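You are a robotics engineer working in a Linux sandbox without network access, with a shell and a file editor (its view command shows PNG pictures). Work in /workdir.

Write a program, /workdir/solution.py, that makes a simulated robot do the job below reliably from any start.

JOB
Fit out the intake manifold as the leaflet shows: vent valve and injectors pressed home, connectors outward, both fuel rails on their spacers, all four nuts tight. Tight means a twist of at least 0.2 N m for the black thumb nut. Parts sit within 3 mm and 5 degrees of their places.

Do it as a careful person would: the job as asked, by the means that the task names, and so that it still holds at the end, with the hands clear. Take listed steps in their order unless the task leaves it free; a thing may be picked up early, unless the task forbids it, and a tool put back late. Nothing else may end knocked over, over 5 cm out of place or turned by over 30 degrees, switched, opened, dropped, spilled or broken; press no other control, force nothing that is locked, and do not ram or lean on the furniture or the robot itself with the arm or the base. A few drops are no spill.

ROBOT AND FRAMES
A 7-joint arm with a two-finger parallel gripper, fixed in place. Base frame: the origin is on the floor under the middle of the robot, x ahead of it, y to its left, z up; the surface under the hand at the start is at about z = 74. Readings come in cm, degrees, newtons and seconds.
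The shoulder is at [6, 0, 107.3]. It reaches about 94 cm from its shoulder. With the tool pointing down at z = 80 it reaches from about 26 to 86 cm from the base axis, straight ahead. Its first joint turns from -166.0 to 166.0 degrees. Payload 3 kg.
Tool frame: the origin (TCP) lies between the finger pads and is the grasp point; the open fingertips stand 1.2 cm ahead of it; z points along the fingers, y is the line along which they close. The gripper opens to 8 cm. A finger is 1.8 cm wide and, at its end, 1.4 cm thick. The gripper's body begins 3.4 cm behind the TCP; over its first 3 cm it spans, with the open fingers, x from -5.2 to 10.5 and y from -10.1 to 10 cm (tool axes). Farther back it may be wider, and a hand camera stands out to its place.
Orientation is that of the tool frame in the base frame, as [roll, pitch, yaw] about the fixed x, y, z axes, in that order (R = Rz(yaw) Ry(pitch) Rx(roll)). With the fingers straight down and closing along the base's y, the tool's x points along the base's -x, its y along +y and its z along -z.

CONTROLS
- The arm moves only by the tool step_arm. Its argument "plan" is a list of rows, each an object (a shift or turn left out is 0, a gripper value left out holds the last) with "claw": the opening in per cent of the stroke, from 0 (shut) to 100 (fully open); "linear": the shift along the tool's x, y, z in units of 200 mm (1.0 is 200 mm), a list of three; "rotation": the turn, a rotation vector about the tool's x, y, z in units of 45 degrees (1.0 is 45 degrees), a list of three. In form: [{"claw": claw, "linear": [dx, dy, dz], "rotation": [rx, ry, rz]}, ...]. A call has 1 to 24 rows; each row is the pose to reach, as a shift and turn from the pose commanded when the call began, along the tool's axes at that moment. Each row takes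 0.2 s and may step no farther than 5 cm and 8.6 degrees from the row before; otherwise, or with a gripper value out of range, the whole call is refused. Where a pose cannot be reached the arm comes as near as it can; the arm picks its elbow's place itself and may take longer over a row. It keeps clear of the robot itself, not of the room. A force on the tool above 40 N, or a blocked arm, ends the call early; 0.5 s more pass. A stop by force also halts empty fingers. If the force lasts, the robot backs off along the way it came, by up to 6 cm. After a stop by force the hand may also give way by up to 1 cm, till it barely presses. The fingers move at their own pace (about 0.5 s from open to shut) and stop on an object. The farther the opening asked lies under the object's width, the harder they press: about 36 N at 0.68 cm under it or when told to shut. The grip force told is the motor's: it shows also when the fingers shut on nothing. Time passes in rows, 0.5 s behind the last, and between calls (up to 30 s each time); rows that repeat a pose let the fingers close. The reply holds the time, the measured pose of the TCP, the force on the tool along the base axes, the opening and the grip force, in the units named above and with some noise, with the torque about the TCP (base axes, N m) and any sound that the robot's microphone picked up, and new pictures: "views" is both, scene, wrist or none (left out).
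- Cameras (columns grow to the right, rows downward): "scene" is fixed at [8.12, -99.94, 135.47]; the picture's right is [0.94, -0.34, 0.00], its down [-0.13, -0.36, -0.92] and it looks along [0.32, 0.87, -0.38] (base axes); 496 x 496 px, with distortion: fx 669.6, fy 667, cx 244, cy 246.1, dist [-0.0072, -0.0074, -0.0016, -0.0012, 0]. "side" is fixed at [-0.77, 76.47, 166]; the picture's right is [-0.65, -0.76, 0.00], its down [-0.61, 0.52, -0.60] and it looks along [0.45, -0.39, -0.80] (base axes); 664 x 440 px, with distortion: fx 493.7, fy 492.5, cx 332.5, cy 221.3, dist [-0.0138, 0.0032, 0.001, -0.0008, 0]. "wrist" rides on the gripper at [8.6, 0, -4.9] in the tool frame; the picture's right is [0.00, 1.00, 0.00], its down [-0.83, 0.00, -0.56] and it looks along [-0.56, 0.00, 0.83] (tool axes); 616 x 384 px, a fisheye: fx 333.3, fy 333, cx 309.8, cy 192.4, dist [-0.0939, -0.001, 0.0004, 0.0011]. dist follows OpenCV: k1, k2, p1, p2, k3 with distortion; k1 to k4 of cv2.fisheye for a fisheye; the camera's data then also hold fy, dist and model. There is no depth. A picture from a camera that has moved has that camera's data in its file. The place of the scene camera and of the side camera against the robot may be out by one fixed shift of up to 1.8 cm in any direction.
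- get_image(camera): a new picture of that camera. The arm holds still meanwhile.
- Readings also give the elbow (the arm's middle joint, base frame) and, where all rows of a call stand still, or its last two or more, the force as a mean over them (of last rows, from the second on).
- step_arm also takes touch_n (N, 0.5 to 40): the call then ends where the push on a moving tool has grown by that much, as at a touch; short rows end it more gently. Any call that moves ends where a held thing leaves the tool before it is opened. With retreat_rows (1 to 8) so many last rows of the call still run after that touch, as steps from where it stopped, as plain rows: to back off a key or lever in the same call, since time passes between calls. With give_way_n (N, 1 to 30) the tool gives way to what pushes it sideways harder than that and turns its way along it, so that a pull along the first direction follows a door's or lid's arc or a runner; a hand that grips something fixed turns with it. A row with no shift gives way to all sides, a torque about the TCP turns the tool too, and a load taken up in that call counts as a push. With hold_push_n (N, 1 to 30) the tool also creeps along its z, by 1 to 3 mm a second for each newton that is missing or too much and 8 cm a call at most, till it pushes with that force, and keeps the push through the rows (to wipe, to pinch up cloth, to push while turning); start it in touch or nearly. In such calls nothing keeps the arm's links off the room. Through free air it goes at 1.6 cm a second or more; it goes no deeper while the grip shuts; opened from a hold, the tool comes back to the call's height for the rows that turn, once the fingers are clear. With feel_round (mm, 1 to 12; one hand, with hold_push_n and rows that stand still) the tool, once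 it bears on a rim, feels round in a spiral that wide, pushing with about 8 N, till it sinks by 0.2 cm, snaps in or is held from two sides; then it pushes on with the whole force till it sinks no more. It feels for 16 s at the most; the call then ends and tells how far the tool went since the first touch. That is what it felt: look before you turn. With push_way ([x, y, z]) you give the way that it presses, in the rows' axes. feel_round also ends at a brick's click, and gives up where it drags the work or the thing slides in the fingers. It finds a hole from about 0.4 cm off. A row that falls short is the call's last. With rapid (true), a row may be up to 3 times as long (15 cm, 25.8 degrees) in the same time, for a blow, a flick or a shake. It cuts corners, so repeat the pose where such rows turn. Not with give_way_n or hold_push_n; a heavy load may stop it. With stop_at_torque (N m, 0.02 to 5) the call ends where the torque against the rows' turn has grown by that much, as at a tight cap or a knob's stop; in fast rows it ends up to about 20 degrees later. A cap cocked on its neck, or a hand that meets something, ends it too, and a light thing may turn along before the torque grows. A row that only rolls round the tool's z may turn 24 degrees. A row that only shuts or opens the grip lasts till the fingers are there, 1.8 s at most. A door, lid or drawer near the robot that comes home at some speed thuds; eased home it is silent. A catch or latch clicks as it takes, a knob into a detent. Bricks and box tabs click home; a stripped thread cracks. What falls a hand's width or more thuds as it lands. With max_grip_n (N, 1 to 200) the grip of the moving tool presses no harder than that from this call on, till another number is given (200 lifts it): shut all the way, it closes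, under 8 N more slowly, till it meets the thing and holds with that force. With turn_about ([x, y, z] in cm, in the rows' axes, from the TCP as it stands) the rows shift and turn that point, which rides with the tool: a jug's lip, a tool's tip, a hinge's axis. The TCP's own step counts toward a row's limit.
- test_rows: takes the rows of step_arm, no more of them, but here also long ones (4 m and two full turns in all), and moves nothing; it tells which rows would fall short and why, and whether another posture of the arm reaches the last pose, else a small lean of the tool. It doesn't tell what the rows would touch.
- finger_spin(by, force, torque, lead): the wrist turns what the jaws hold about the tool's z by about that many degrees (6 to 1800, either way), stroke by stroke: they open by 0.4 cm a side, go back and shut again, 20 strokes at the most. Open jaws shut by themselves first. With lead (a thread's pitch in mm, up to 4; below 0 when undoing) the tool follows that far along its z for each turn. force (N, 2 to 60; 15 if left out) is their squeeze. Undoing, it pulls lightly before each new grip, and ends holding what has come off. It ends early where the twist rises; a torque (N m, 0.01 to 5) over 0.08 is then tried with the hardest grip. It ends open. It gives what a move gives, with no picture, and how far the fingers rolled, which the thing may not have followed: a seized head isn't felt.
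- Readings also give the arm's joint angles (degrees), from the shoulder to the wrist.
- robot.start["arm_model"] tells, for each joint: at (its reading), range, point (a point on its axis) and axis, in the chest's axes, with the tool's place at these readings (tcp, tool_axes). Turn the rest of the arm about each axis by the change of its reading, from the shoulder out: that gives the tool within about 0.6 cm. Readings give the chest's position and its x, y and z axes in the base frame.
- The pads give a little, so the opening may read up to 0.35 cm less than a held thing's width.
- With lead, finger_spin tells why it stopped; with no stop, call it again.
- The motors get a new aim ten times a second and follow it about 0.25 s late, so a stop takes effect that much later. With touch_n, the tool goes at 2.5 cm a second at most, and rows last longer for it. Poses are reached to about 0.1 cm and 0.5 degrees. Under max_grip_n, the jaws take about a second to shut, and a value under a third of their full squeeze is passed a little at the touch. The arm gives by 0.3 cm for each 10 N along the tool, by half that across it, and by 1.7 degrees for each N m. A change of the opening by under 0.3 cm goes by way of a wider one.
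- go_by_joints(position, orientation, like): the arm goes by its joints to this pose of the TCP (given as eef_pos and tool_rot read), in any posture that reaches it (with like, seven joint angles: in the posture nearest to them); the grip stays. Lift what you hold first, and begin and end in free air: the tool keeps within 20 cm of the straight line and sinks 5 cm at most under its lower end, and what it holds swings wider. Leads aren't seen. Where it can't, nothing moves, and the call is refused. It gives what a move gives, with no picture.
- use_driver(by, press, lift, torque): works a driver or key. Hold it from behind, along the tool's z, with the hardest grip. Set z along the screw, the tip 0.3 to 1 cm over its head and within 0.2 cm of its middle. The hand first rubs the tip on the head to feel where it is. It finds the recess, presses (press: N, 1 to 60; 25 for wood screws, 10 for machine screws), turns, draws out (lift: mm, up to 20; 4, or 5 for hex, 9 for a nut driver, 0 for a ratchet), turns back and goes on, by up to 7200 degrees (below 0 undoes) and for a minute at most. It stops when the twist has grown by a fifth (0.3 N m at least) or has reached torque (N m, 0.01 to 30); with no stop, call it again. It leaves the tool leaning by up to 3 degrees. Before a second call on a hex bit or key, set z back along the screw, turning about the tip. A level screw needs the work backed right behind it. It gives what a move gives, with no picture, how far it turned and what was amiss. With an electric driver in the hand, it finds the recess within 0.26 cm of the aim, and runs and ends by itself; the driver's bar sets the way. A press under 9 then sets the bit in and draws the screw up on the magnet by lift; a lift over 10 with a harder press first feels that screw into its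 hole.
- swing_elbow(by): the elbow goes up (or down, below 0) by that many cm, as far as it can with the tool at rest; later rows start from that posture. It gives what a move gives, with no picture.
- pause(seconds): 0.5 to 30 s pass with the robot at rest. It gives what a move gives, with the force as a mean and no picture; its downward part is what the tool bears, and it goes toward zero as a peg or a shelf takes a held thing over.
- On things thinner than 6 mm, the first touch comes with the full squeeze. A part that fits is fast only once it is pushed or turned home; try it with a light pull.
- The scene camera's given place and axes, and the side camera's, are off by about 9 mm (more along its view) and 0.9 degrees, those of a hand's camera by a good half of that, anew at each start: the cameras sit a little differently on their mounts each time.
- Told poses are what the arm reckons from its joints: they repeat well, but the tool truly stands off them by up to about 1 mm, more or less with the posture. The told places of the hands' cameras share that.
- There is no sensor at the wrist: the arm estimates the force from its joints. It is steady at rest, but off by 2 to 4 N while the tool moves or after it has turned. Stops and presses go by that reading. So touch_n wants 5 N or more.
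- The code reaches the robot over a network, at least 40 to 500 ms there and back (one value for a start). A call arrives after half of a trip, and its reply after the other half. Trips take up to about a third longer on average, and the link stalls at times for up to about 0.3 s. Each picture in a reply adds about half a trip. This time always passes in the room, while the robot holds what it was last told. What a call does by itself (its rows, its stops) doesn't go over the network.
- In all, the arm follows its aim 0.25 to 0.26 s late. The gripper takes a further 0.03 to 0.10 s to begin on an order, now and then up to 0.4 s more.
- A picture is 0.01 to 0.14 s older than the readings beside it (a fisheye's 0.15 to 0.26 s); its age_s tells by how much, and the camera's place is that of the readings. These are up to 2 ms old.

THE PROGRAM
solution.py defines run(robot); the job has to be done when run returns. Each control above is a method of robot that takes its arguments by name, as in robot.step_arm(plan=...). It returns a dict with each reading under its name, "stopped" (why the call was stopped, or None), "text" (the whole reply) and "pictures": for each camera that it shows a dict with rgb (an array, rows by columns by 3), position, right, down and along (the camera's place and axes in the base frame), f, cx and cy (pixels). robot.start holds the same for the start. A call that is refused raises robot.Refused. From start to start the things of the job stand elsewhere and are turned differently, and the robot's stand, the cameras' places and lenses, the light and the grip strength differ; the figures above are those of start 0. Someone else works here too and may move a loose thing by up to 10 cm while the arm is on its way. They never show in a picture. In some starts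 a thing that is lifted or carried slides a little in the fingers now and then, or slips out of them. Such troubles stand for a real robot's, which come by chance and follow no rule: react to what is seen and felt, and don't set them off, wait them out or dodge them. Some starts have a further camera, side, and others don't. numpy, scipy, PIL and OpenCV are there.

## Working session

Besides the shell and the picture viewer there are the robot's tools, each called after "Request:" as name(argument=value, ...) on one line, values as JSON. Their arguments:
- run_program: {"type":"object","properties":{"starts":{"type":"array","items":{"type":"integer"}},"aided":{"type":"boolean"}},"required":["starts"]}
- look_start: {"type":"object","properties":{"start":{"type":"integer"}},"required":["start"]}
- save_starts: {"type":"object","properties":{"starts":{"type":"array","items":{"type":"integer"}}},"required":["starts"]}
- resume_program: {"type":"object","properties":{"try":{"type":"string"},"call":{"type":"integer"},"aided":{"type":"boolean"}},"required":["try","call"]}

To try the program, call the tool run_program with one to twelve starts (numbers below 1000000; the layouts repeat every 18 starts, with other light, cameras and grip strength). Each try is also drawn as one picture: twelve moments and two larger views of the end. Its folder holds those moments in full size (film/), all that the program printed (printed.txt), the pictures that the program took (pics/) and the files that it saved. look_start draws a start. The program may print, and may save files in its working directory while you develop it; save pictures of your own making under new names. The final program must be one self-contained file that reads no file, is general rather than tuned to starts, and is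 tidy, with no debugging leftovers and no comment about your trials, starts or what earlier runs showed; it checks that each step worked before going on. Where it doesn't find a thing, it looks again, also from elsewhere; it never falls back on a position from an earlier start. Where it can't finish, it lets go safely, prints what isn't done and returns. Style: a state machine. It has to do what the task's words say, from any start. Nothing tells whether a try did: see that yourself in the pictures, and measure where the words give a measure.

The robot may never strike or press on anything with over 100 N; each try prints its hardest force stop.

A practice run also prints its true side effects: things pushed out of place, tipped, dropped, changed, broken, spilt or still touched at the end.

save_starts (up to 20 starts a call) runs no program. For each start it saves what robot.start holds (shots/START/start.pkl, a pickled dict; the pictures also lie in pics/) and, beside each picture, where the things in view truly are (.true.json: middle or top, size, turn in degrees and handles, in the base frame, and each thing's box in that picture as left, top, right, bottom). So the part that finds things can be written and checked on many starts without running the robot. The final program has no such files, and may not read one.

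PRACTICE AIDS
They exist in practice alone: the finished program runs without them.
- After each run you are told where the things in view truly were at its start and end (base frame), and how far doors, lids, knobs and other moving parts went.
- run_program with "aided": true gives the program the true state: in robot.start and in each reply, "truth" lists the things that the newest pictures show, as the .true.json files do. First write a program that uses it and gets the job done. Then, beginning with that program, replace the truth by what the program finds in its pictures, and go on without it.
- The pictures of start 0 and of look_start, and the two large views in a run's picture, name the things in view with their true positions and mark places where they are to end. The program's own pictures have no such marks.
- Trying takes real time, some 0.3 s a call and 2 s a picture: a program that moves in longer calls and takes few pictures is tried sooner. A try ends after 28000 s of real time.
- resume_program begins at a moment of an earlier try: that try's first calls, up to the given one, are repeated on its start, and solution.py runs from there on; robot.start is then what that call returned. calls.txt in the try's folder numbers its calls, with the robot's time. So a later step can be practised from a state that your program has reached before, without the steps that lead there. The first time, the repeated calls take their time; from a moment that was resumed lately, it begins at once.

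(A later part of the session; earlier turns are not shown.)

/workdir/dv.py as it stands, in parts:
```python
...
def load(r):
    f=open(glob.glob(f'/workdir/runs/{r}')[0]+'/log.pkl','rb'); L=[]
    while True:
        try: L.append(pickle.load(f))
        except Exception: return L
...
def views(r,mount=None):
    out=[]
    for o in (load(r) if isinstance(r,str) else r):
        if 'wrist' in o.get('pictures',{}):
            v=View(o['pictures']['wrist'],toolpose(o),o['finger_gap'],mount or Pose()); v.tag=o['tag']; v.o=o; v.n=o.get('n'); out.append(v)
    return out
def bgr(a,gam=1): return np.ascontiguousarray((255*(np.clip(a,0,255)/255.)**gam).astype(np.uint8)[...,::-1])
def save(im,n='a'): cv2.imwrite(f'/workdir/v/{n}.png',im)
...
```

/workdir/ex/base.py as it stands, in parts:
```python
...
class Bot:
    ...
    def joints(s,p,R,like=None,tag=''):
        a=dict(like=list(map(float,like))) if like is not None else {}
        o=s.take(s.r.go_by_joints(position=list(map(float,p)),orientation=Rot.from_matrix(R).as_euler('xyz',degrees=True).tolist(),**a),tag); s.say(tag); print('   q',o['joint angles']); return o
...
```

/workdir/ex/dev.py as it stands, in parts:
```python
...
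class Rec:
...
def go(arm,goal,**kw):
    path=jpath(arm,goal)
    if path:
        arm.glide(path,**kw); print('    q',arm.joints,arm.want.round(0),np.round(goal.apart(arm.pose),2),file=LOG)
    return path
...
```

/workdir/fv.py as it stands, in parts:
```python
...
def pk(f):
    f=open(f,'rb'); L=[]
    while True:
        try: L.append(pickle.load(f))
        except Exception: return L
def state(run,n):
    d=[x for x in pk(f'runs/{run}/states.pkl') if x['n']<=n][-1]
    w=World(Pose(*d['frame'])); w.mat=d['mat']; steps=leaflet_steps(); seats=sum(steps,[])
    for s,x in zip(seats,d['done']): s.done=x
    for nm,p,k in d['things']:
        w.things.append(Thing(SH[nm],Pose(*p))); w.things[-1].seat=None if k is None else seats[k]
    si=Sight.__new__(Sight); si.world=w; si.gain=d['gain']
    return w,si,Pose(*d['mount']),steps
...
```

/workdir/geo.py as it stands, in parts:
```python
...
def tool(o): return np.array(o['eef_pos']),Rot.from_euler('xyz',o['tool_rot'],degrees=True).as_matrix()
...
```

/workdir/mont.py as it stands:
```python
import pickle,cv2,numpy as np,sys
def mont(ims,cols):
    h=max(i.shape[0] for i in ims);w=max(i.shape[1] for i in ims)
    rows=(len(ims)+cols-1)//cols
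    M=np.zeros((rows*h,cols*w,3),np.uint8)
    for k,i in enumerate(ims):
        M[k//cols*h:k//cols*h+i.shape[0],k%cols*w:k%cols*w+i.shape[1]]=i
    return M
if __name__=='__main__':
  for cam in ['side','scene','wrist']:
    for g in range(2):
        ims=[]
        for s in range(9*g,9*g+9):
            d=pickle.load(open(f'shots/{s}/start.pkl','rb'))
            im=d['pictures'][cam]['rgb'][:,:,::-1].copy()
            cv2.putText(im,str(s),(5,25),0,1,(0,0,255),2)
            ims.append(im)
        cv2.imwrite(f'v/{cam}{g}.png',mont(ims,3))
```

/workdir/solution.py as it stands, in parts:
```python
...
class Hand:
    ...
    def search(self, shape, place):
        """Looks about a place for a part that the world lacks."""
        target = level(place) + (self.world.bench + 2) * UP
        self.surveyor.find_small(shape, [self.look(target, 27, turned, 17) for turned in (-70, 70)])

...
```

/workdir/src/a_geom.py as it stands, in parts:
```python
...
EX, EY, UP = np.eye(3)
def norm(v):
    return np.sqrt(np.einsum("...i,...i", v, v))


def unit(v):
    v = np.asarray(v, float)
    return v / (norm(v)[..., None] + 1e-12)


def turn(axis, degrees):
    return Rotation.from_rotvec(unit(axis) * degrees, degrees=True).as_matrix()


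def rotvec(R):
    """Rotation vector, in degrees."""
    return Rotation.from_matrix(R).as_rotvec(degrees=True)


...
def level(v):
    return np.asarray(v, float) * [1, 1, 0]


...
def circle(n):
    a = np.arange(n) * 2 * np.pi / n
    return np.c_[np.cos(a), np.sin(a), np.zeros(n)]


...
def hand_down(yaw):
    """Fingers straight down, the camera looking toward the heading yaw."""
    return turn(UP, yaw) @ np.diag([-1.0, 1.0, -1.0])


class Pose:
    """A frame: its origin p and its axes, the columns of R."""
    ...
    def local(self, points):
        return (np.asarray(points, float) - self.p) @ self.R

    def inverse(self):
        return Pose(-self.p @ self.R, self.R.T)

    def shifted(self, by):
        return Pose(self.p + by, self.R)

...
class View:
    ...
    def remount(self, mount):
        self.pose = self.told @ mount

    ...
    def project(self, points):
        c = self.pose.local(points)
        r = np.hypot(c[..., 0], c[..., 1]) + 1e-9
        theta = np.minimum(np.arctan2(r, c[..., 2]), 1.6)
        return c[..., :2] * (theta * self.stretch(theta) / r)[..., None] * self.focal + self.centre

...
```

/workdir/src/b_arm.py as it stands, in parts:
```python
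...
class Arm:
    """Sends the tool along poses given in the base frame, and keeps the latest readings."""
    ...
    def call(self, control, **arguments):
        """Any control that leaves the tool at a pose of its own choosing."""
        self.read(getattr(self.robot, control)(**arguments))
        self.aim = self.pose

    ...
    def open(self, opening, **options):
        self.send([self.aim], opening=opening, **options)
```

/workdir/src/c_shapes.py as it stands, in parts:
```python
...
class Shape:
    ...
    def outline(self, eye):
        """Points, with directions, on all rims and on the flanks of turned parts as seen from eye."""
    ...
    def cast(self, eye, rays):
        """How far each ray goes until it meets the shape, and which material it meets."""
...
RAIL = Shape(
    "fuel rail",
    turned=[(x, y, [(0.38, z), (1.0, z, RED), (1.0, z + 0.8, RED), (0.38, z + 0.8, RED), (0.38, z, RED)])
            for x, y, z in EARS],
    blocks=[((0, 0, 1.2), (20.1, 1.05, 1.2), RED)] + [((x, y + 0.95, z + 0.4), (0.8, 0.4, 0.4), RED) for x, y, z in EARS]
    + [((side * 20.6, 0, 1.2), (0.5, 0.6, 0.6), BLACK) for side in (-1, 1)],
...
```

```bash
cd /workdir && python3 ls.py 013_start5 45:52 v;  python3 ls.py 013_start5 139:146 v; python3 ls.py 013_start5 195:203 v; python3 ls.py 013_start12 90:105 v;  python3 ls.py 013_start12 388:404 v
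```

```text
  #45 21P p=[20.61 67.18 94.9] F=[.5 -3.5 -1.8] gap=8.00/0
== CHOOSE injector t=153
== PICK injector t=153
  #46 10P p=[41.08 56.47 82.48] F=[.6 -2.4 -1.2] gap=5.01/0
confirm 3 .73 [.03 .14] at [-25.2 13.6 .9] t90 TRUE [-.02 -.11 .1] t90 y62.0/-118
grasp c2.3 w3.7/5.0 True [-24.5 13.8 1.7] h-162 p19 r0
  #47 4 p=[41.09 56.47 82.48] F=[.8 -2.5 -.8] gap=5.01/0
  #48 15 {touch_n: 7} p=[43.24 55.36 75.84] F=[.7 -.4 -1.4] gap=5.01/0
  #49 1 {max_grip_n: 200} p=[43.25 55.35 75.82] F=[.7 -.4 -1.1] gap=3.47/28
  #50 5 p=[44.65 56.85 79.34] F=[-1.0 .5 -1.5] gap=3.47/28
== RIGHT injector t=165
  #51 24 p=[57.31 42.71 92.13] F=[-.7 .2 .4] gap=0.00/22 row 14: the held thing left the tool; the commanded pose is {heard: thud}
SETBACK the injector slipped out
== RECOVER injector t=169
  #52 1 p=[57.18 42.86 92.15] F=[-.3 .0 .2] gap=1.00/0

  #139 21P p=[29.06 67.16 94.74] F=[1.6 -1.8 -.7] gap=8.00/0
== CHOOSE injector t=383
== PICK injector t=383
  #140 15P p=[18.07 56.4 82.6] F=[-.1 1.0 -1.4] gap=5.01/0
confirm 3 .67 [.09 .14] at [-43.4 -2.7 .9] t90 TRUE [-.11 .03 .09] t90 y-30.0/151
grasp c1.5 w3.7/5.0 True [-43.3 -3.4 1.5] h104 p0 r0
  #141 4 p=[17.99 56.37 82.6] F=[.5 .7 -1.4] gap=5.01/0
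  #142 15 {touch_n: 7} p=[17.9 56.41 75.56] F=[.4 -.3 -.5] gap=5.01/0
  #143 1 {max_grip_n: 200} p=[17.91 56.41 75.56] F=[.2 -.2 -.5] gap=3.47/28
  #144 5 p=[17.87 56.44 79.59] F=[.2 -.3 .7] gap=3.47/28
== RIGHT injector t=396
  #145 22 p=[40.1 49.18 91.96] F=[3.9 -1.8 1.0] gap=0.00/20 row 10: the held thing left the tool; the commanded pose is {heard: thud}
SETBACK the injector slipped out
== RECOVER injector t=399
  #146 1 p=[39.64 49.49 92.06] F=[.8 -.1 .9] gap=1.00/0

  #195 10P p=[33.89 35.78 92.61] F=[1.5 .0 .0] gap=7.97/0
check .68 [-.02 -.13 -.2] [-.3 .3 -2.5] at [-16.8 -10.9 8.1] t0 TRUE [.14 .06 -.08] t0 y-47.0/133
== CHOOSE injector t=514
== PICK injector t=514
  #196 21P p=[77.11 -15.69 82.49] F=[-.2 .4 1.1] gap=4.97/0
confirm 3 .71 [.27 5.6] at [47.9 -12. .8] t90 TRUE [-.03 -.06 -.06] t90 y33.0/-145
grasp c2.9 w3.6/4.4 True [48.5 -12.2 1.6] h167 p0 r-4
  #197 4 p=[75.99 -14.95 82.71] F=[-.2 -.8 .9] gap=4.37/0
  #198 15 {touch_n: 7} p=[76.41 -14.63 75.7] F=[-.4 -.8 .8] gap=4.37/0
  #199 1 {max_grip_n: 200} p=[76.41 -14.64 75.69] F=[-.1 -.5 .3] gap=3.45/28
  #200 5 p=[76.47 -14.57 79.71] F=[-1.9 -.3 -1.3] gap=3.45/28
== RIGHT injector t=528
  #201 23 p=[76.06 -8.9 89.02] F=[-.2 2.6 -1.2] gap=0.00/19 row 8: the held thing left the tool; the commanded pose is {heard: thud}
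SETBACK the injector slipped out
== RECOVER injector t=530
  #202 1 p=[76.06 -9.09 89.09] F=[-1.6 1.6 .2] gap=1.00/0 {heard: thud thud}
  #203 4 p=[75.74 -9.33 94.57] F=[-1.6 1.7 -.7] gap=1.00/0

  #90 19P p=[32.16 61.23 82.56] F=[-.8 -.4 -.6] gap=4.99/0
confirm 3 .70 [.12 1.78] at [-27.1 14.7 .9] t89 TRUE [-.04 .11 .1] t90 y56.0/-130
grasp c1.5 w3.7/5.0 True [-26.5 14.7 1.5] h-169 p0 r0
  #91 4 p=[32.13 61.13 82.58] F=[.2 -.6 -.4] gap=4.99/0
  #92 15 {touch_n: 7} p=[32.19 61.13 75.54] F=[-.9 1.1 .8] gap=4.99/0
  #93 1 {max_grip_n: 200} p=[32.19 61.13 75.55] F=[-.1 1.1 1.3] gap=3.45/43
  #94 5 p=[32.12 61.13 79.53] F=[.4 2.1 .1] gap=3.45/42
== RIGHT injector t=313
  #95 24 p=[55.66 22.16 92.02] F=[-.6 1.2 -1.8] gap=3.45/43
  #96 6 p=[55.89 17.41 85.25] F=[-1.4 1.3 -2.1] gap=3.45/43
  #97 1 {max_grip_n: 3} p=[55.9 17.42 85.22] F=[-1.6 1.5 -2.3] gap=3.54/6
  #98 11 {touch_n: 9} p=[55.97 17.41 83.84] F=[.4 .0 .3] gap=3.59/5 row 6: TOUCH aske
  #99 1 {max_grip_n: 200} p=[55.89 17.4 83.89] F=[.8 .1 -.1] gap=3.50/39
  #100 5P p=[56.45 16.81 85.29] F=[.5 -.3 .4] gap=3.50/39
hold .75 False [. -.76 .24] slant -75.2 [3.92 57.2] at [22.6 .8 10.7] t75 TRUE [-.02 -.17 .03] t77 y179.0/-10
  #101 4 p=[55.92 17.34 85.26] F=[1.0 .6 .0] gap=3.50/39
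  #102 1 {max_grip_n: 3} p=[55.93 17.34 85.24] F=[1.6 1.5 .3] gap=3.59/6
  #103 11 {touch_n: 9} p=[55.92 17.36 80.82] F=[-1.9 -2.0 -.6] gap=3.61/4
  #104 1 {max_grip_n: 200} p=[55.92 17.36 80.82] F=[-1.6 -1.8 -.8] gap=3.52/40
  #105 7P p=[56.44 16.76 85.25] F=[-2.3 -1.6 -.8] gap=3.52/39
hold .76 False [-.31 -.73 .19] slant -19.7 [.44 2.28] at [22.4 .7 10.3] t20 TRUE [.06 -.16 -.11] t20 y146.0/-32
== FIT injector t=338
placing c0.3 [-5.59 10.2 5.] [-5.7 11. 9.2] h-11 p19 r0

  #388 11P p=[46.69 20.42 97.95] F=[-1.1 -.1 -3.5] gap=7.99/0
check .72 [-.04 -.02 -.09] [-. .4 -.1] at [11.2 -7.8 13.6] t0
== CHOOSE nut t=1265
== PICK nut t=1265
  #389 22P p=[29.15 14.9 103.14] F=[.1 .5 -.6] gap=3.98/0 {out of reach approached as far as the arm can: row 15 (row 15: joint 2 4 at its end (1 is at the shoulder); s
confirm 3 .69 [.4 7.9] at [3.6 -17.8 .5] t8
grasp c5.2 w2.6/4.0 True [3.5 -17.7 1.7] h-59 p49 r0
  #390 24 p=[28.92 11.92 119.11] F=[-2.2 2.4 -2.7] gap=3.98/0
  #391 11 p=[28.97 11.79 111.92] F=[-1.1 2.4 -3.6] gap=3.98/0 {out of reach approached as far as the arm can: "row 3 (row 3: the arm would meet the robots body; short by 4
  #392 15 {touch_n: 7} p=[28.97 11.78 111.92] F=[.1 .0 .0] gap=3.98/0 {out of reach approached as far as the arm can: "row 1 (row 1: the arm would meet the robots body;
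  #393 1 {max_grip_n: 200} p=[28.97 11.78 111.92] F=[.5 .2 -.4] gap=0.00/33
  #394 1 p=[28.97 11.78 111.92] F=[.9 .1 -.2] gap=4.00/0
  #395 16 p=[28.97 11.78 111.92] F=[.8 .2 -.2] gap=4.00/0 {out of reach approached as far as the arm can: "row 1 (row 1: the arm would meet the robots body; short by 2.
SETBACK the fingers missed the nut
== RECOVER nut t=1287
  #396 13P p=[29.46 17.52 94.75] F=[.3 .1 .6] gap=8.01/0
  #397 21P p=[30.65 15.83 94.72] F=[1.4 -2.7 2.4] gap=8.01/0
== CHOOSE nut t=1296
== PICK nut t=1296
  #398 22P p=[29.27 15.01 103.02] F=[1.8 -1.2 2.0] gap=4.00/0 {out of reach approached as far as the arm can: row 15 (row 15: joint 2 4 at its end (1 is at the shoulder); 
confirm 3 .65 [.02 14.64] at [3.5 -17.7 .8] t0
grasp c2.2 w2.6/4.0 True [3.5 -17.7 2.] h105 p-19 r0
  #399 12 p=[29.21 14.78 103.11] F=[2.0 -.8 1.7] gap=4.00/0 {out of reach approached as far as the arm can: row 6 (row 6: joint 2 4 at its end (1 is at the shoulder); sho
  #400 24 {touch_n: 7} p=[29.31 14.87 102.67] F=[.2 .7 1.4] gap=4.00/0 {out of reach approached as far as the arm can: row 2 (row 2: joint 2 4 at its end (1 is at the sh
  #401 24 {touch_n: 7} p=[29.44 14.96 102.24] F=[-.1 .0 -.9] gap=4.00/0 {out of reach approached as far as the arm can: row 2 (row 2: joint 2 4 at its end (1 is at the 
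  #402 8 {touch_n: 7} p=[29.55 15.06 101.98] F=[-.7 .5 1.0] gap=4.00/0 {out of reach approached as far as the arm can: row 2 (row 2: joint 2 4 at its end (1 is at the sh
  #403 1 {max_grip_n: 200} p=[29.56 15.05 101.99] F=[-1.9 -.2 .6] gap=0.00/33
  #404 1 p=[29.56 15.05 101.99] F=[-2.0 -.3 .5] gap=4.00/0
```

```bash
cd /workdir && python3 ls.py 013_start3 | head -24; python3 ls.py 013_start8; python3 ls.py 013_start12 338:388 v | grep -v "^==" | cut -c1-130; python3 - <<'E'
import sys; sys.path.insert(0,'/workdir')
from dv import *
L=load('013_start12')
for o in L[::40]+L[387:392]: print(o['n'],np.round(o['joint angles']))
print(L[389]['text'][-600:]); print(L[0]['arm_model']['range'])
E
```

```text
 LOCATE SURVEY
13 val .80[23.2 -16.9 2.1] t1 c0.0 p0 >c0.0 H.88/0 felt [.02 .01 -.06] snap C.82 [-.07 -.02 .06] [-.5 1. .1]
35 inj .67[-11. 14.4 .9] t90 c9.0 p-9 MOVE_ASIDE
48 inj .71[-25. 13.8 .9] t90 c1.7 p19 H.86/14 >c0.2 H.84/14 felt [.07 .11 -.18] snap C.71 [-.01 .02 .02] [.1 -.3 2.6] y47.0/-132
71 inj .68[-33.4 15. .9] t90 c1.4 p0 H.84/-22 >c0.4 H.80/-22 [.03 .03 -.] snap C.72 [-.14 -.15 -.03] [-1.6 .6 -4.4] y43.0/-139
95 inj .64[-39.8 -9.7 .9] t89 c9.2 p0 MOVE_ASIDE
106 inj .71[-38.8 -17.5 .9] t90 c1.7 p9 H.86/18 >c0.3 H.85/18 [.08 .13 -.21] snap C.72 [-.04 -. -.01] [.1 -.4 1.6] y48.0/-133
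131 inj .76[-41.7 7.1 1.] t90 c1.8 p19 H.86/14 >c0.4 H.82/15 [-.06 -.1 -.15] snap C.69 [-. -.06 -.12] [-.3 .5 1.] y-133.0/46
155 inj .71[-32.3 29.5 .9] t90 c1.6 p0 H.76/-20 >c0.9 H.82/-20 [.04 .01 -.18] snap C.70 [.07 -.08 -.11] [-.7 -.1 -1.] y-137.0/44
181 inj .71[-45.2 -.6 .9] t90 c2.3 p9r-1 H.83/19 H.81/-14 >c0.4 H.78/-16 [.04 -. -.03] snap C.70 [.03 -.07 -.] [-.5 .3 .5] y-134.0/45
209 inj .65[-49.9 -12. .9] t90 c2.0 p0 | SETBACK the injector slipped out
220 inj .75[-39.9 .9 .9] t90 c8.8 p0 MOVE_ASIDE
231 inj .69[-46. 2. .9] t90 c1.9 p0 H.80/-23 >c1.5 H.82/-24 [-.06 -.08 .09] snap C.70 [-.05 -.07 -.01] [-.6 1.2 -3.5] y-137.0/41
255 inj .73[-50. 14. .9] t90 c2.9 p0 H.82/-24 H.86/12 >c2.6 H.82/11 [-.06 .01 -.17] snap C.66 [-.11 -.02 -.06] [-.3 .2 -3.] y42.0/-138
287 spa .87[12.2 -18.4 1.5] t0 c0.1 p0 >c0.0 H.91/-1 felt [-.02 -.07 .06] C.84 [.03 .06 -.12] [2.5 -.3 .3] y178.0/45
302 spa .85[30.6 -18.6 1.5] t0 c0.0 p0 | SETBACK the spacer slipped out
311 spa .88[32.3 -19.8 .7] t89 c4.0 p9 H.90/26 >c0.5 H.88/26 felt [.04 .13 .1] C.82 [-.1 -.11 -.07] [-2.2 -.7 -.] y161.0/-135
331 spa .87[38.2 -13.3 1.5] t0 c0.0 p0 >c0.0 H.88/-0 [-.02 -.04 .07] C.80 [-.15 -.1 -.04] [-1.8 2.2 .2]
345 spa .85[39.9 8.3 1.5] t1 c0.6 p-9 >c0.3 H.82/9 [-.01 -.04 .14] C.82 [.1 -.04 -.12] [.9 -.7 .1]
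361 rai .74/1[-22.8 21.2 1.2] t0 c0.2 p0 >c0.2 H.77/4 H.78/4 felt [-. .14 .09] C.77 [.06 -.02 -.51] [-1.5 -.2 -.1] y45.0/-135
378 rai .67/1[21.9 21.4 1.2] t0 c3.0 p-9r-13 >c0.4 H.71/11 home False [.09 .13 1.26] | SETBACK the fuel rail does not go home MOVE_ASIDE | Traceback (most recent call last): |  File "solution.py", line 1841, in run |  try: job.run() |  ~~~~~~~^^ |  File "solution.py", line 1580, in run |  state = getattr(self, state.name.lower())() |  File "solution.py", line 1670, in move_aside |  self.hand.search(thing.shape, thing.middle) |  ~~~~~~~~~~~~~~~~^^^^^^^^^^^^^^^^^^^^^^^^^^^ |  File "solution.py", line 1433, in search |  self.surveyor.find_small(shape, [self.look(target, 27, turned, 17) for turned in (-70, 70)]) |  ~~~~~~~~~~~~~~~~~~~~~~~~^^^^^^^^^^^^^^^^^^^^^^^^^^^^^^^^^^^^^^^^^^^^^^^^^^^^^^^^^^^^^^^^^^^^ |  File "solution.py", line 1018, in find_small |  lacking = WANTED[shape] - sum(t.shape is shape for t in world.things) |  ~~~~~~^^^^^^^ | KeyError: <<run_path>.Shape object at 0x7f657f36b570>
 LOCATE SURVEY
13 val .84[30.8 12.8 2.1] t0 c0.4 p-9 >c0.1 H.89/12 felt [-.05 .06 -.07] snap C.90 [-.02 .03 -.03] [-.6 .4 .]
35 inj .73[-14. 14.7 .7] t90 c11.2 p19 MOVE_ASIDE
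48 inj .76[-12.2 -14.9 .9] t90 c9.8 p-19 MOVE_ASIDE
60 inj .67[-24.7 12.1 .7] t90 c9.7 p0 MOVE_ASIDE
72 inj .73[-33.6 -17.1 .9] t90 c2.8 p9 H.87/15 >c0.2 H.86/15 [-.13 .07 -.19] snap C.71 [-.09 -.14 -.17] [-1.8 .8 .4] y137.0/-45
98 inj .69[-35.6 14. 1.] t90 c1.8 p-9 H.82/20 >c0.3 H.85/19 [-.02 .04 -.14] snap C.71 [-.01 . -.19] [-.5 .2 2.5] y138.0/-43
123 inj .78[-40.5 1.5 .9] t90 c1.8 p19 H.86/13 >c0.4 H.84/13 felt [.1 -.08 -.19] snap C.64 [.03 -.04 -.17] [-. -.2 1.5] y-43.0/136
147 inj .63[-42. -6.9 .9] t89 c1.7 p0 H.79/-20 >c0.4 H.80/-19 [-.02 .09 -.01] snap C.70 [.02 .01 -.15] [-.2 .1 -2.8] y132.0/-48
173 inj .69[-47.2 7.8 .9] t89 c1.6 p0 H.79/-19 >c0.8 H.82/-20 [.04 -.07 .03] snap C.67 [.03 -.02 -.19] [.3 -.2 -1.5] y-47.0/134
196 inj .73[-50.2 -12.1 .9] t90 c1.5 p0 H.86/21 >c0.4 H.83/21 [-.05 .06 -.16] snap C.67 [.03 -.06 -.14] [. -.1 3.8] y-42.0/139
219 inj .74[-50.2 18.9 .5] t89 c2.6 p9 H.83/18 H.81/-14 >c0.6 H.81/-15 [-.09 .18 -.38] snap C.69 [. -.06 -.15] [-.1 . -.5] y-45.0/134
251 inj .69[-52.9 -.6 .9] t90 c2.9 p-9 H.79/-16 H.85/11 H.85/1 MOVE_ASIDE
279 inj .69[-45.9 4. 3.3] t1 c0.6 p19 >c0.4 H.80/-19 H.82/-18 felt [-.17 .05 -.29] snap C.67 [-.07 -.07 -.17] [-1.2 .5 -.4] y135.0/-45
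299 spa .80[-.7 13.8 1.5] t0 c1.9 p29 >c0.7 H.89/-30 [.05 -.05 .09] C.81 [-.02 -.15 -.11] [-2.7 1.2 -.2] y-6.0/-45
313 spa | SETBACK no clear way
315 spa | SETBACK no clear way
317 spa | SETBACK no clear way
319 spa | SETBACK no clear way LEAVE

  #338 15 {touch_n: 7} p=[38.32 64.07 75.96] F=[1.6 -.8 -.4] gap=3.63/0
  #339 1 {max_grip_n: 200} p=[38.28 64.04 75.97] F=[1.3 .0 .0] gap=2.20/43
  #340 5 p=[38.29 64.07 79.97] F=[1.2 1.1 -5.1] gap=2.20/42
placing c0.1 [. 10.2 10.8] [2. 10.2 12.7] h0 p0 r0
  #341 24 p=[48.77 40.79 98.05] F=[-.4 1.2 -6.3] gap=2.20/43
  #342 5 p=[48.96 37.77 91.47] F=[-.5 1.3 -6.2] gap=2.20/43
  #343 5P p=[48.99 37.74 89.96] F=[-1.3 1.5 -7.0] gap=2.20/42
hold .71 True [2.01 .12 .04] slant -.5 [.09 1.67] at [-. 9.1 15.2] t1 TRUE [.65 -.08 .07] t0 y135.0/-45
line up [.08 .06 -.01] [.06 1.67]
  #344 3 p=[48.96 37.65 89.55] F=[-.2 1.1 -5.9] gap=2.20/43
  #345 11 {touch_n: 5} p=[48.97 37.7 88.86] F=[-.1 .3 -3.2] gap=2.20/43 row 8: TOUCH aske
  #346 4 {hold_push_n: 8 feel_round: 4 push_way: [-.006981260297961551 -.026176310394108244 .9996329640317008]} p=[49.39 37.16 86.
felt [.39 -.51 -.4]
  #347 3 {touch_n: 8} p=[49.4 37.13 86.86] F=[.7 -1.9 -4.4] gap=2.20/43
home True [.4 -.54 .09]
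  #348 1 p=[49.41 37.15 86.87] F=[-1.5 -1.2 1.2] gap=3.08/0
  #349 4 p=[49.46 36.94 92.37] F=[-.8 -1.5 -1.5] gap=3.08/0
  #350 15P p=[43.83 35.49 96.36] F=[.2 -2.6 1.5] gap=8.01/0
  #351 10P p=[50.01 41.23 96.27] F=[-.4 -1.2 .2] gap=8.01/0
check .74 [-.02 -.06 -.43] [-3.1 .2 -.] at [-. 9. 11.6] t3 TRUE [.05 -.05 .14] t0 y135.0/-45
  #352 15P p=[76.9 23.67 82.92] F=[-.3 -1.3 -.7] gap=3.54/0
confirm 1 .70 [.53 .08] at [34.2 19. 1.2] t0 TRUE [.66 -.16 .06] t0 y138.0/-42
grasp c0.5 w2.1/3.6 True [32.1 20.1 1.9] h2 p0 r0
  #353 4 p=[77.33 23.38 82.99] F=[-1.1 -2.1 -.2] gap=3.54/0
  #354 15 {touch_n: 7} p=[77.3 23.37 76.0] F=[.8 -.6 -.7] gap=3.54/0
  #355 1 {max_grip_n: 200} p=[77.3 23.36 76.01] F=[1.1 -.2 -.6] gap=2.20/43
  #356 5 p=[77.3 23.32 79.98] F=[.5 1.5 -4.4] gap=2.20/43
placing c0.9 [. -10.2 10.8] [2. -10.2 12.8] h179 p0 r0
  #357 23 p=[38.14 24.77 92.0] F=[2.1 -.5 -1.0] gap=2.20/42
  #358 3 p=[34.61 23.29 91.49] F=[1.7 -1.5 -.4] gap=2.20/44
  #359 5P p=[34.59 23.36 90.01] F=[2.0 .1 -.8] gap=2.20/43
hold .70 False [-1.25 .08 .15] slant 1.0 [.78 2.09] at [.7 -9. 15.1] t2 TRUE [-.14 .03 -.] t0 y-45.0/135
line up [-.05 -.05 -.] [.74 2.09]
  #360 4P p=[34.09 23.83 90.09] F=[1.9 -.2 -.6] gap=2.20/43
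hold .73 True [-1.24 .1 .08] slant .4 [.07 .61] at [. -9.1 15.3] t1 TRUE [-.2 .03 .05] t2 y-45.0/135
line up [-.06 -.06 -.] [.06 .61]
  #361 3 p=[34.04 23.82 89.61] F=[1.9 -.5 -1.0] gap=2.20/43
  #362 11 {touch_n: 5} p=[34.08 23.84 88.7] F=[.4 .1 -3.4] gap=2.20/43 row 9: TOUCH aske
  #363 4 {hold_push_n: 8 feel_round: 4 push_way: [-.0 -.03141075907812868 .9995065603657315]} p=[34.1 23.66 86.43] F=[.6 1.0 -4.1]
felt [.06 -.18 -.4]
  #364 3 {touch_n: 8} p=[34.1 23.63 86.92] F=[1.7 .3 -5.8] gap=2.20/43
home True [.06 -.21 .09]
  #365 1 p=[34.1 23.64 86.93] F=[-.2 -.1 -1.4] gap=3.08/0
  #366 4 p=[34.24 23.73 92.42] F=[-.2 -1.7 -.6] gap=3.08/0
  #367 8P p=[34.88 21.59 96.38] F=[-1.9 .7 -1.0] gap=8.01/0
  #368 13P p=[37.3 28.49 96.26] F=[-1.2 -.2 -2.4] gap=8.01/0
check .72 [.02 .04 -.51] [.1 . .1] at [-. -9.1 11.5] t0 TRUE [.13 -.06 .02] t0 y-45.0/135
  #369 19P p=[35.2 9.53 96.96] F=[-1.0 .3 -.9] gap=4.00/0 {out of reach approached as far as the arm can: "row 13 (row 13: the arm
confirm 3 .83 [.07 3.32] at [11.6 -17.2 .8] t1
grasp c1.1 w2.6/4.0 True [11.6 -17.2 1.8] h104 p-19 r0
  #370 7 p=[35.08 9.51 82.39] F=[-.1 1.0 -1.3] gap=4.00/0
  #371 15 {touch_n: 7} p=[36.26 11.48 75.75] F=[-1.5 -.2 -.6] gap=4.00/0
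  #372 1 {max_grip_n: 200} p=[36.26 11.48 75.75] F=[-1.2 .0 -.3] gap=2.49/43
  #373 5 p=[36.27 11.48 79.79] F=[-.1 -1.9 .2] gap=2.49/43
placing c0.3 [11.18 -7.8 12.8] [11.3 -7.8 14.6] h-140 p-19 r0
  #374 19 p=[42.85 18.38 92.43] F=[.1 -1.6 .6] gap=2.49/42
  #375 5P p=[42.83 18.4 90.93] F=[.9 -1.8 1.4] gap=2.49/43
hold .82 True [-.15 .05 -.04] slant 19.8 [.1 .25] at [11.2 -7.9 16.] t0
line up [.03 -.16 -.01] [.08 .25]
  #376 3 p=[42.88 18.33 90.49] F=[-.3 -1.8 .9] gap=2.49/43
  #377 10 {touch_n: 5} p=[42.91 18.3 90.09] F=[.8 1.5 .4] gap=2.49/43 row 5: TOUCH aske
  #378 4 {hold_push_n: 8 feel_round: 4 push_way: [.34202014332566877 -.004920196575087117 .939679739711968]} p=[42.75 18.38 89.12]
felt [-.17 . .51]
home True [-.17 . .51]
  #379 1 p=[42.75 18.38 89.12] F=[1.6 .0 -.6] gap=3.39/0
  #380 4 p=[44.59 18.15 94.31] F=[.6 .5 -.1] gap=3.39/0
  #381 6 p=[42.78 18.47 91.95] F=[.3 -.4 .0] gap=3.98/0
  #382 6 {touch_n: 7} p=[42.74 18.54 89.42] F=[1.0 .5 .5] gap=3.98/0
  #383 finger_spin {by: 1800 force: 15 torque: .3 lead: 1.0} p=[42.74 18.48 89.03] F=[-2.9 2.0 -3.6] gap=3.92/0 {fingers rolled: 1
  #384 finger_spin {by: 1800 force: 15 torque: .3 lead: 1.0} p=[42.76 18.37 88.61] F=[-1.4 2.6 -3.7] gap=3.92/0 {fingers rolled: 8
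  #385 finger_spin {by: 1800 force: 15 torque: .3 lead: 1.0} p=[42.79 18.38 88.59] F=[-.2 2.0 -2.5] gap=3.98/0 the twist at the wr
  #386 4 p=[42.76 18.31 93.58] F=[.2 -.2 -2.9] gap=3.98/0
  #387 6P p=[38.62 18.72 97.97] F=[-1.1 1.7 -1.8] gap=7.99/0
  #388 11P p=[46.69 20.42 97.95] F=[-1.1 -.1 -3.5] gap=7.99/0
check .72 [-.04 -.02 -.09] [-. .4 -.1] at [11.2 -7.8 13.6] t0
0 [ 77. -25.   4. 144.   2.  60.  80.]
40 [ 49.   6.   2. 165. -52.  -2.  43.]
80 [   5.   32.   20.  114.   12.   37. -101.]
120 [ 45.   1.  27. 162.   5.  27.  18.]
160 [  5.   6.  46. 138.  -8.  38. -31.]
200 [ -40.   16.   50.  147.   12.   36. -134.]
240 [-94. -56. 114. 125.  71.  54.  20.]
280 [-45.  52.  64. 116. -60.  55. -98.]
320 [ -6. -24.  32. 163.  34.  33. -60.]
360 [ -10.  -18.   54.  159.   27.   36. -114.]
400 [ 80. -99. -57. 174. -63.  83.  15.]
387 [ -9. -35.  46. 162.  30.  39.  14.]
388 [-25.  19.  55. 116. -12.  88.  11.]
389 [ 79. -99. -56. 174. -62.  82.  14.]
390 [ 13. -76. -11. 166.  35.  71. 103.]
391 [-17. -77.   7. 174.  56.  86.  84.]
time_s: 1272.3
eef_pos: [29.15, 14.9, 103.14]
tool_rot: [-179.9, 20.3, -119.9]
wrist_force: [0.1, 0.5, -0.6]
torque: [-0.37, -0.13, 0.24]
finger_gap: 3.98
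grip_force: 0.1
joint angles: [79.3, -98.7, -55.7, 173.9, -61.6, 82.4, 14.0]
elbow: [6.8, -32.61, 107.11]
out of reach, approached as far as the arm can: row 15 (row 15: joint 2, 4 at its end (1 is at the shoulder); short by 3.5 cm and 0.0 degrees)
joints allow a turn about the tool's z of: [100.0, -220.0]
chest position: [0.01, 0.01, 107.3]
chest axes: [[1.0, 0.0002, 0.0], [-0.0002, 1.0, 0.0], [0.0, 0.0, 1.0]]
[[-164.0, 164.0], [-99.0, 99.0], [-164.0, 164.0], [6.0, 174.0], [-164.0, 164.0], [-33.0, 179.0], [-209.0, 119.0]]
```

```bash
cd /workdir && cat > g24.py <<'E'
from fv import *
run='013_start12'; V=views(run); ims=[]
for n in (343,360,352,367):
    w,si,m,_=state(run,n); v=[v for v in V if v.n==n][0]; v.remount(m)
    T=min([t for t in v.o['truth'] if 'fuel rail' in t['name']],key=lambda t:norm(t['centre']-v.tool.p)); print(T)
    f=[f for f in pk(f'runs/{run}/fits.pkl') if f[0]>=n][0]; pose=Pose(f[3],f[4]); pose=pose.shifted(T['centre']-pose(RAIL.middle))
    im=bgr(v.rgb*si.gain,.7); eye=pose.local(v.pose.p); P,_=RAIL.outline(eye); vis=RAIL.cast(eye,unit(P-eye))[0]>norm(P-eye)-0.08
    for p in v.project(pose(P[vis])): cv2.circle(im,(int(p[0]*16),int(p[1]*16)),6,(255,255,0),-1,cv2.LINE_AA,4)
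    ims.append(im)
save(mont(ims,2))
E
python3 g24.py
```

```text
{'name': 'fuel rail', 'centre': [46.3, 38.8, 89.2], 'size': [42.2, 4.5, 2.4], 'yaw': 135.0, 'tilt': 0, 'foot_top_z': [87.9, 90.4]}
{'name': 'fuel rail', 'centre': [33.8, 25.6, 89.3], 'size': [42.2, 4.5, 2.4], 'yaw': -45.0, 'tilt': 2, 'foot_top_z': [87.6, 91.1]}
{'name': 'fuel rail', 'centre': [77.4, 21.5, 75.2], 'size': [42.2, 4.5, 2.4], 'yaw': 138.0, 'tilt': 0, 'foot_top_z': [74.0, 76.4]}
{'name': 'fuel rail', 'centre': [33.9, 25.4, 85.6], 'size': [42.2, 4.5, 2.4], 'yaw': -45.0, 'tilt': 0, 'foot_top_z': [84.4, 86.8]}
```

View /workdir/v/a.png

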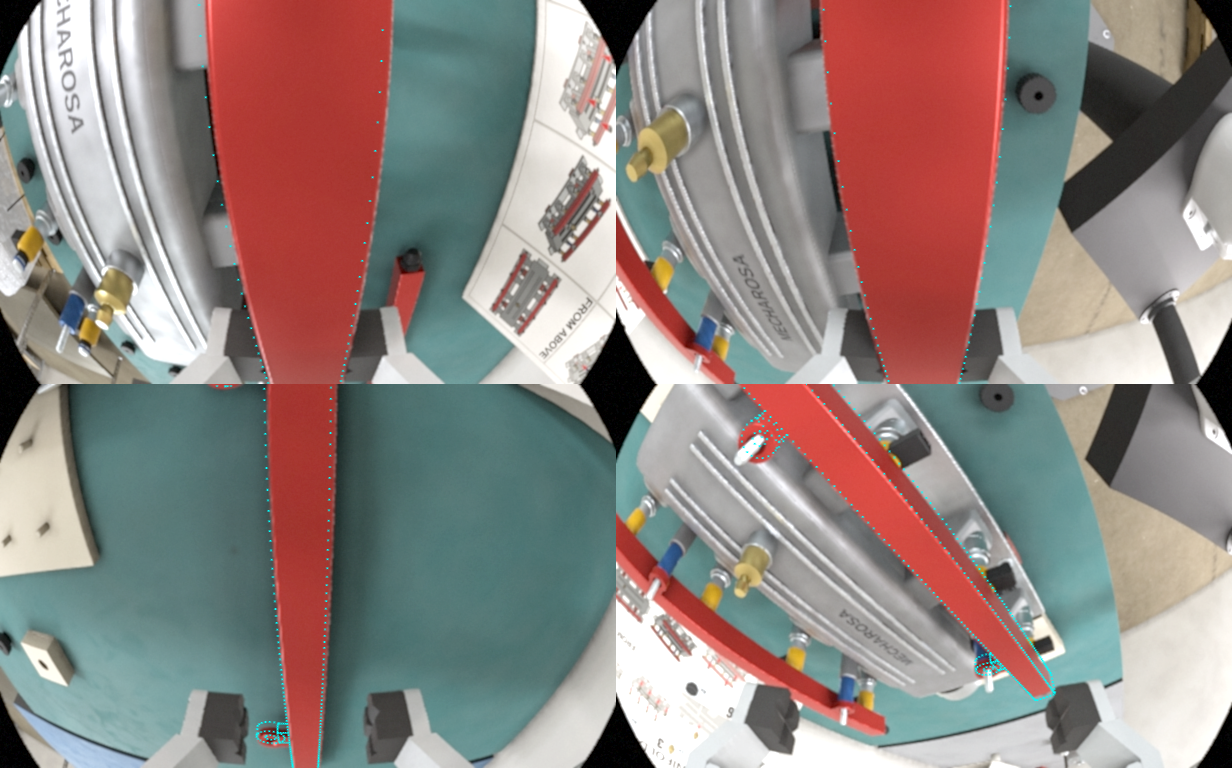

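```bash
cd /workdir && cat > ex/e7.py <<'E'
import os,re
def run(robot):
    robot=Rec(robot); arm=Arm(robot); sh=level(arm.chain.shoulder); out=open('probe.txt','w',buffering=1)
    def P(r,z,yaw,pitch=0,az=-20): return Pose(sh+turn(UP,az)@EX*r+z*UP,hand_down(yaw+az)@turn(EY,pitch))
    def show(t): print(t,robot.last['time_s'],arm.joints.round(),arm.chain.inverse([arm.pose])[0].round(),arm.pose.p,file=out)
    def gj(o):
        q=arm.chain.inverse([o])[0][0]; arm.call('go_by_joints',position=o.p.tolist(),orientation=Rotation.from_matrix(o.R).as_euler('xyz',degrees=True).tolist(),like=q.tolist())
    go(arm,P(40,100,170),rest=2); show('a'); go(arm,P(40,100,-100),rest=2); show('b')
    arm.call('swing_elbow',by=30); show('swing'); print(robot.last['text'][-300:],file=out)
    go(arm,P(40,100,170),rest=2); show('c'); gj(arm.aim); show('gj same'); gj(P(40,100,-100)); show('gj 270'); gj(P(55,100,0,0,-50)); show('gj far')
    for yaw in (0,90,180,-90):
        gj(P(34,92,yaw,0,-70))
        for z in (76,84,92,100):
            res=[]
            for pitch in (0,25,-25):
                rows=[P(34,z,yaw,pitch,-70)]+[P(r,z,yaw,pitch,-70) for r in range(33,10,-1)]; s=arm.aim
                t=robot.test_rows(plan=[{"linear":(s.local(o.p)/20).tolist(),"rotation":(rotvec(s.R.T@o.R)/45).tolist()} for o in rows])
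                m=re.search(r'row (\d+): (.{0,22})',t['text']); ok=np.isfinite(arm.chain.inverse(rows)[1])
                res.append('p%d: %s mine %d'%(np.degrees(np.arcsin(rows[0].R[2,0])),(35-int(m[1]),m[2]) if m else None,34-ok.sum()))
            print(yaw,z,*res,file=out)
    print({k:v for k,v in t.items()},file=out)
E
cat src/a_geom.py src/b_arm.py ex/dev.py ex/e7.py > solution.py
```

```text
(no output)
```

Request:
run_program(starts=[12])

```text
start 12: the program ran to its end; ended at 77 s after 61 calls; force stops 0; side effects: none; picture: runs/014_start12/film.png
truly, at the start (base frame, cm): rail spacer middle [62.0, 14.7, 76.3], turned -139.0 degrees; rail spacer middle [65.9, -3.7, 75.5], turned 137.0 degrees; rail spacer middle [67.0, 13.8, 76.3], turned 132.0 degrees; rail spacer middle [59.0, 6.0, 76.3], turned 45.0 degrees; fuel rail middle [40.8, 62.9, 75.2], turned -47.0 degrees; fuel rail middle [77.4, 21.5, 75.2], turned 138.0 degrees; fuel injector middle [15.0, 30.2, 74.9], turned 140.0 degrees; fuel injector middle [31.5, 61.4, 74.9], turned 56.0 degrees; fuel injector middle [22.5, 32.3, 76.9], turned 129.0 degrees; fuel injector middle [3.6, 43.7, 74.9], turned 167.0 degrees; fuel injector middle [14.7, 60.2, 74.9], turned -130.0 degrees; fuel injector middle [6.9, 61.7, 74.9], turned 117.0 degrees; fuel injector middle [13.8, 37.2, 74.9], turned -106.0 degrees; fuel injector middle [42.6, 53.8, 75.4], turned 100.0 degrees; black thumb nut middle [61.6, -5.1, 74.8], turned 38.0 degrees; black thumb nut middle [52.7, -5.3, 74.8], turned 125.0 degrees
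truly, at the end (base frame, cm): rail spacer middle [62.0, 14.7, 76.3], turned -139.0 degrees; rail spacer middle [65.9, -3.7, 75.5], turned 137.0 degrees; rail spacer middle [67.0, 13.8, 76.3], turned 132.0 degrees; rail spacer middle [59.0, 6.0, 76.3], turned 45.0 degrees; fuel rail middle [40.8, 62.9, 75.2], turned -47.0 degrees; fuel rail middle [77.4, 21.5, 75.2], turned 138.0 degrees; fuel injector middle [15.0, 30.2, 74.9], turned 140.0 degrees; fuel injector middle [31.5, 61.4, 74.9], turned 56.0 degrees; fuel injector middle [22.5, 32.3, 76.9], turned 129.0 degrees; fuel injector middle [3.6, 43.7, 74.9], turned 167.0 degrees; fuel injector middle [14.7, 60.2, 74.9], turned -130.0 degrees; fuel injector middle [6.9, 61.7, 74.9], turned 117.0 degrees; fuel injector middle [13.8, 37.2, 74.9], turned -106.0 degrees; fuel injector middle [42.6, 53.8, 75.4], turned 100.0 degrees; black thumb nut middle [61.6, -5.1, 74.8], turned 38.0 degrees; black thumb nut middle [52.7, -5.3, 74.8], turned 125.0 degrees
```

```bash
cd /workdir && cut -c1-700 runs/014_start12/probe.txt
```

```text
a 5.2 [  52.  -54.  -68.  147.  -52.   71. -130.] [[ -20.  -20.    0.  151.    0.   49. -170.]] [ 43.64 -13.66  99.96]
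b 14.4 [  0. -21. -21. 151. -10.  49. 107.] [[-20. -20.   0. 151.   0.  49. 100.]] [ 43.59 -13.68 100.  ]
swing 15.6 [  0. -21. -21. 151. -10.  49. 107.] [[-20. -20.   0. 151.   0.  49. 100.]] [ 43.6  -13.68 100.01]
rque: [-0.35, 0.06, 0.17]
finger_gap: 8.01
grip_force: 0.0
joint angles: [0.4, -21.4, -20.7, 151.2, -9.6, 49.3, 107.1]
elbow: [1.7, -2.99, 139.51]
out of reach, approached as far as the arm can: row 1
chest position: [-0.0, 0.01, 107.3]
chest axes: [[1.0, 0.0, 0.0], [0.0, 1.0, 0.0], [0.0, 0.0, 1.0]]
c 24.9 [  47.  -45.  -64.  148.  -45.   64. -135.] [[ -20.  -20.   -0.  151.   -0.   49. -170.]] [ 43.62 -13.65  99.99]
gj same 28.0 [ -19.  -20.   -1.  151.   -0.   49. -170.] [[ -20.  -20.   -0.  151.   -0.   49. -170.]] [ 43.61 -13.66 100.02]
gj 270 35.4 [-22. -20.   2. 151.   1.  49. 100.] [[-20. -20.  -0. 151.  -0.  49. 100.]] [ 43.6  -13.67  99.99]
gj far 38.9 [-49.   5.  -1. 123.   0.  52.   0.] [[-50.   5.   0. 123.   0.  52.   0.]] [ 41.39 -42.14  99.98]
0 76 p0: (20, 'joint 4, 6 at its end ') mine 31 p24: (14, 'the arm would meet the') mine 22 p-24: (22, 'the arm would meet the') mine 34
0 84 p0: (25, 'joint 4 at its end (1 ') mine 33 p24: (16, 'joint 4 at its end (1 ') mine 23 p-24: (27, 'the arm would meet the') mine 34
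0 92 p0: (24, 'joint 2, 4 at its end ') mine 32 p24: (15, 'the arm would meet the') mine 22 p-24: (32, 'joint 4 at its end (1 ') mine 34
0 100 p0: (21, 'the arm would meet the') mine 29 p24: (13, 'the arm would meet the') mine 18 p-24: (31, 'joint 2, 4 at its end ') mine 34
90 76 p0: (20, 'joint 4, 6 at its end ') mine 31 p24: (19, 'the arm would meet the') mine 23 p-24: (18, 'joint 4 at its end (1 ') mine 23
90 84 p0: (25, 'joint 4 at its end (1 ') mine 33 p24: (23, 'joint 4 at its end (1 ') mine 29 p-24: (23, 'joint 4 at its end (1 ') mine 29
90 92 p0: (24, 'joint 2, 4 at its end ') mine 32 p24: (24, 'the arm would meet the') mine 30 p-24: (22, 'joint 2, 4 at its end ') mine 30
90 100 p0: (20, 'joint 2, 4 at its end ') mine 29 p24: (21, 'the arm would meet the') mine 27 p-24: (19, 'the arm would meet the') mine 27
180 76 p0: (14, 'the arm would meet the') mine 31 p24: (34, 'joint 4, 6 at its end ') mine 34 p-24: (16, 'joint 4, 7 at its end ') mine 22
180 84 p0: (27, 'the arm would meet the') mine 33 p24: (34, "the arm can't take tha") mine 34 p-24: (18, 'the arm would meet the') mine 23
180 92 p0: (26, 'the arm would meet the') mine 32 p24: (33, 'the arm would meet the') mine 34 p-24: (15, 'the arm would meet the') mine 22
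180 100 p0: (20, 'joint 2, 4 at its end ') mine 29 p24: (32, 'the arm would meet the') mine 34 p-24: (12, 'joint 4, 7 at its end ') mine 18
-90 76 p0: (20, 'joint 4, 6 at its end ') mine 31 p24: (18, 'joint 4 at its end (1 ') mine 23 p-24: (19, 'the arm would meet the') mine 34
-90 84 p0: (25, 'joint 4 at its end (1 ') mine 33 p24: (23, 'joint 4 at its end (1 ') mine 29 p-24: (23, 'joint 2, 4 at its end ') mine 34
-90 92 p0: (24, 'joint 2, 4 at its end ') mine 32 p24: (22, 'joint 2, 4 at its end ') mine 30 p-24: (23, 'joint 2, 4 at its end ') mine 34
-90 100 p0: (20, 'joint 2, 4 at its end ') mine 29 p24: (19, 'the arm would meet the') mine 27 p-24: (21, 'joint 2, 4 at its end ') mine 34
{'stopped': None, 'text': 'would fall short: row 14, 15, 16, 17, 18, 19, 20, 21, 22, 23, 24 (row 14: joint 2, 4 at its end (1 is at the shoulder); short by 0.6 cm and 0.0 degrees; no clear posture reaches the last pose from here)', 'would fall short': 'row 14, 15, 16, 17, 18, 19, 20, 21, 22, 23, 24 (row 14: joint 2, 4 at its end (1 is at the shoulder); short by 0.6 cm and 0.0 degrees; no clear posture reaches the last pose from here)', 'pictures': {}}
```

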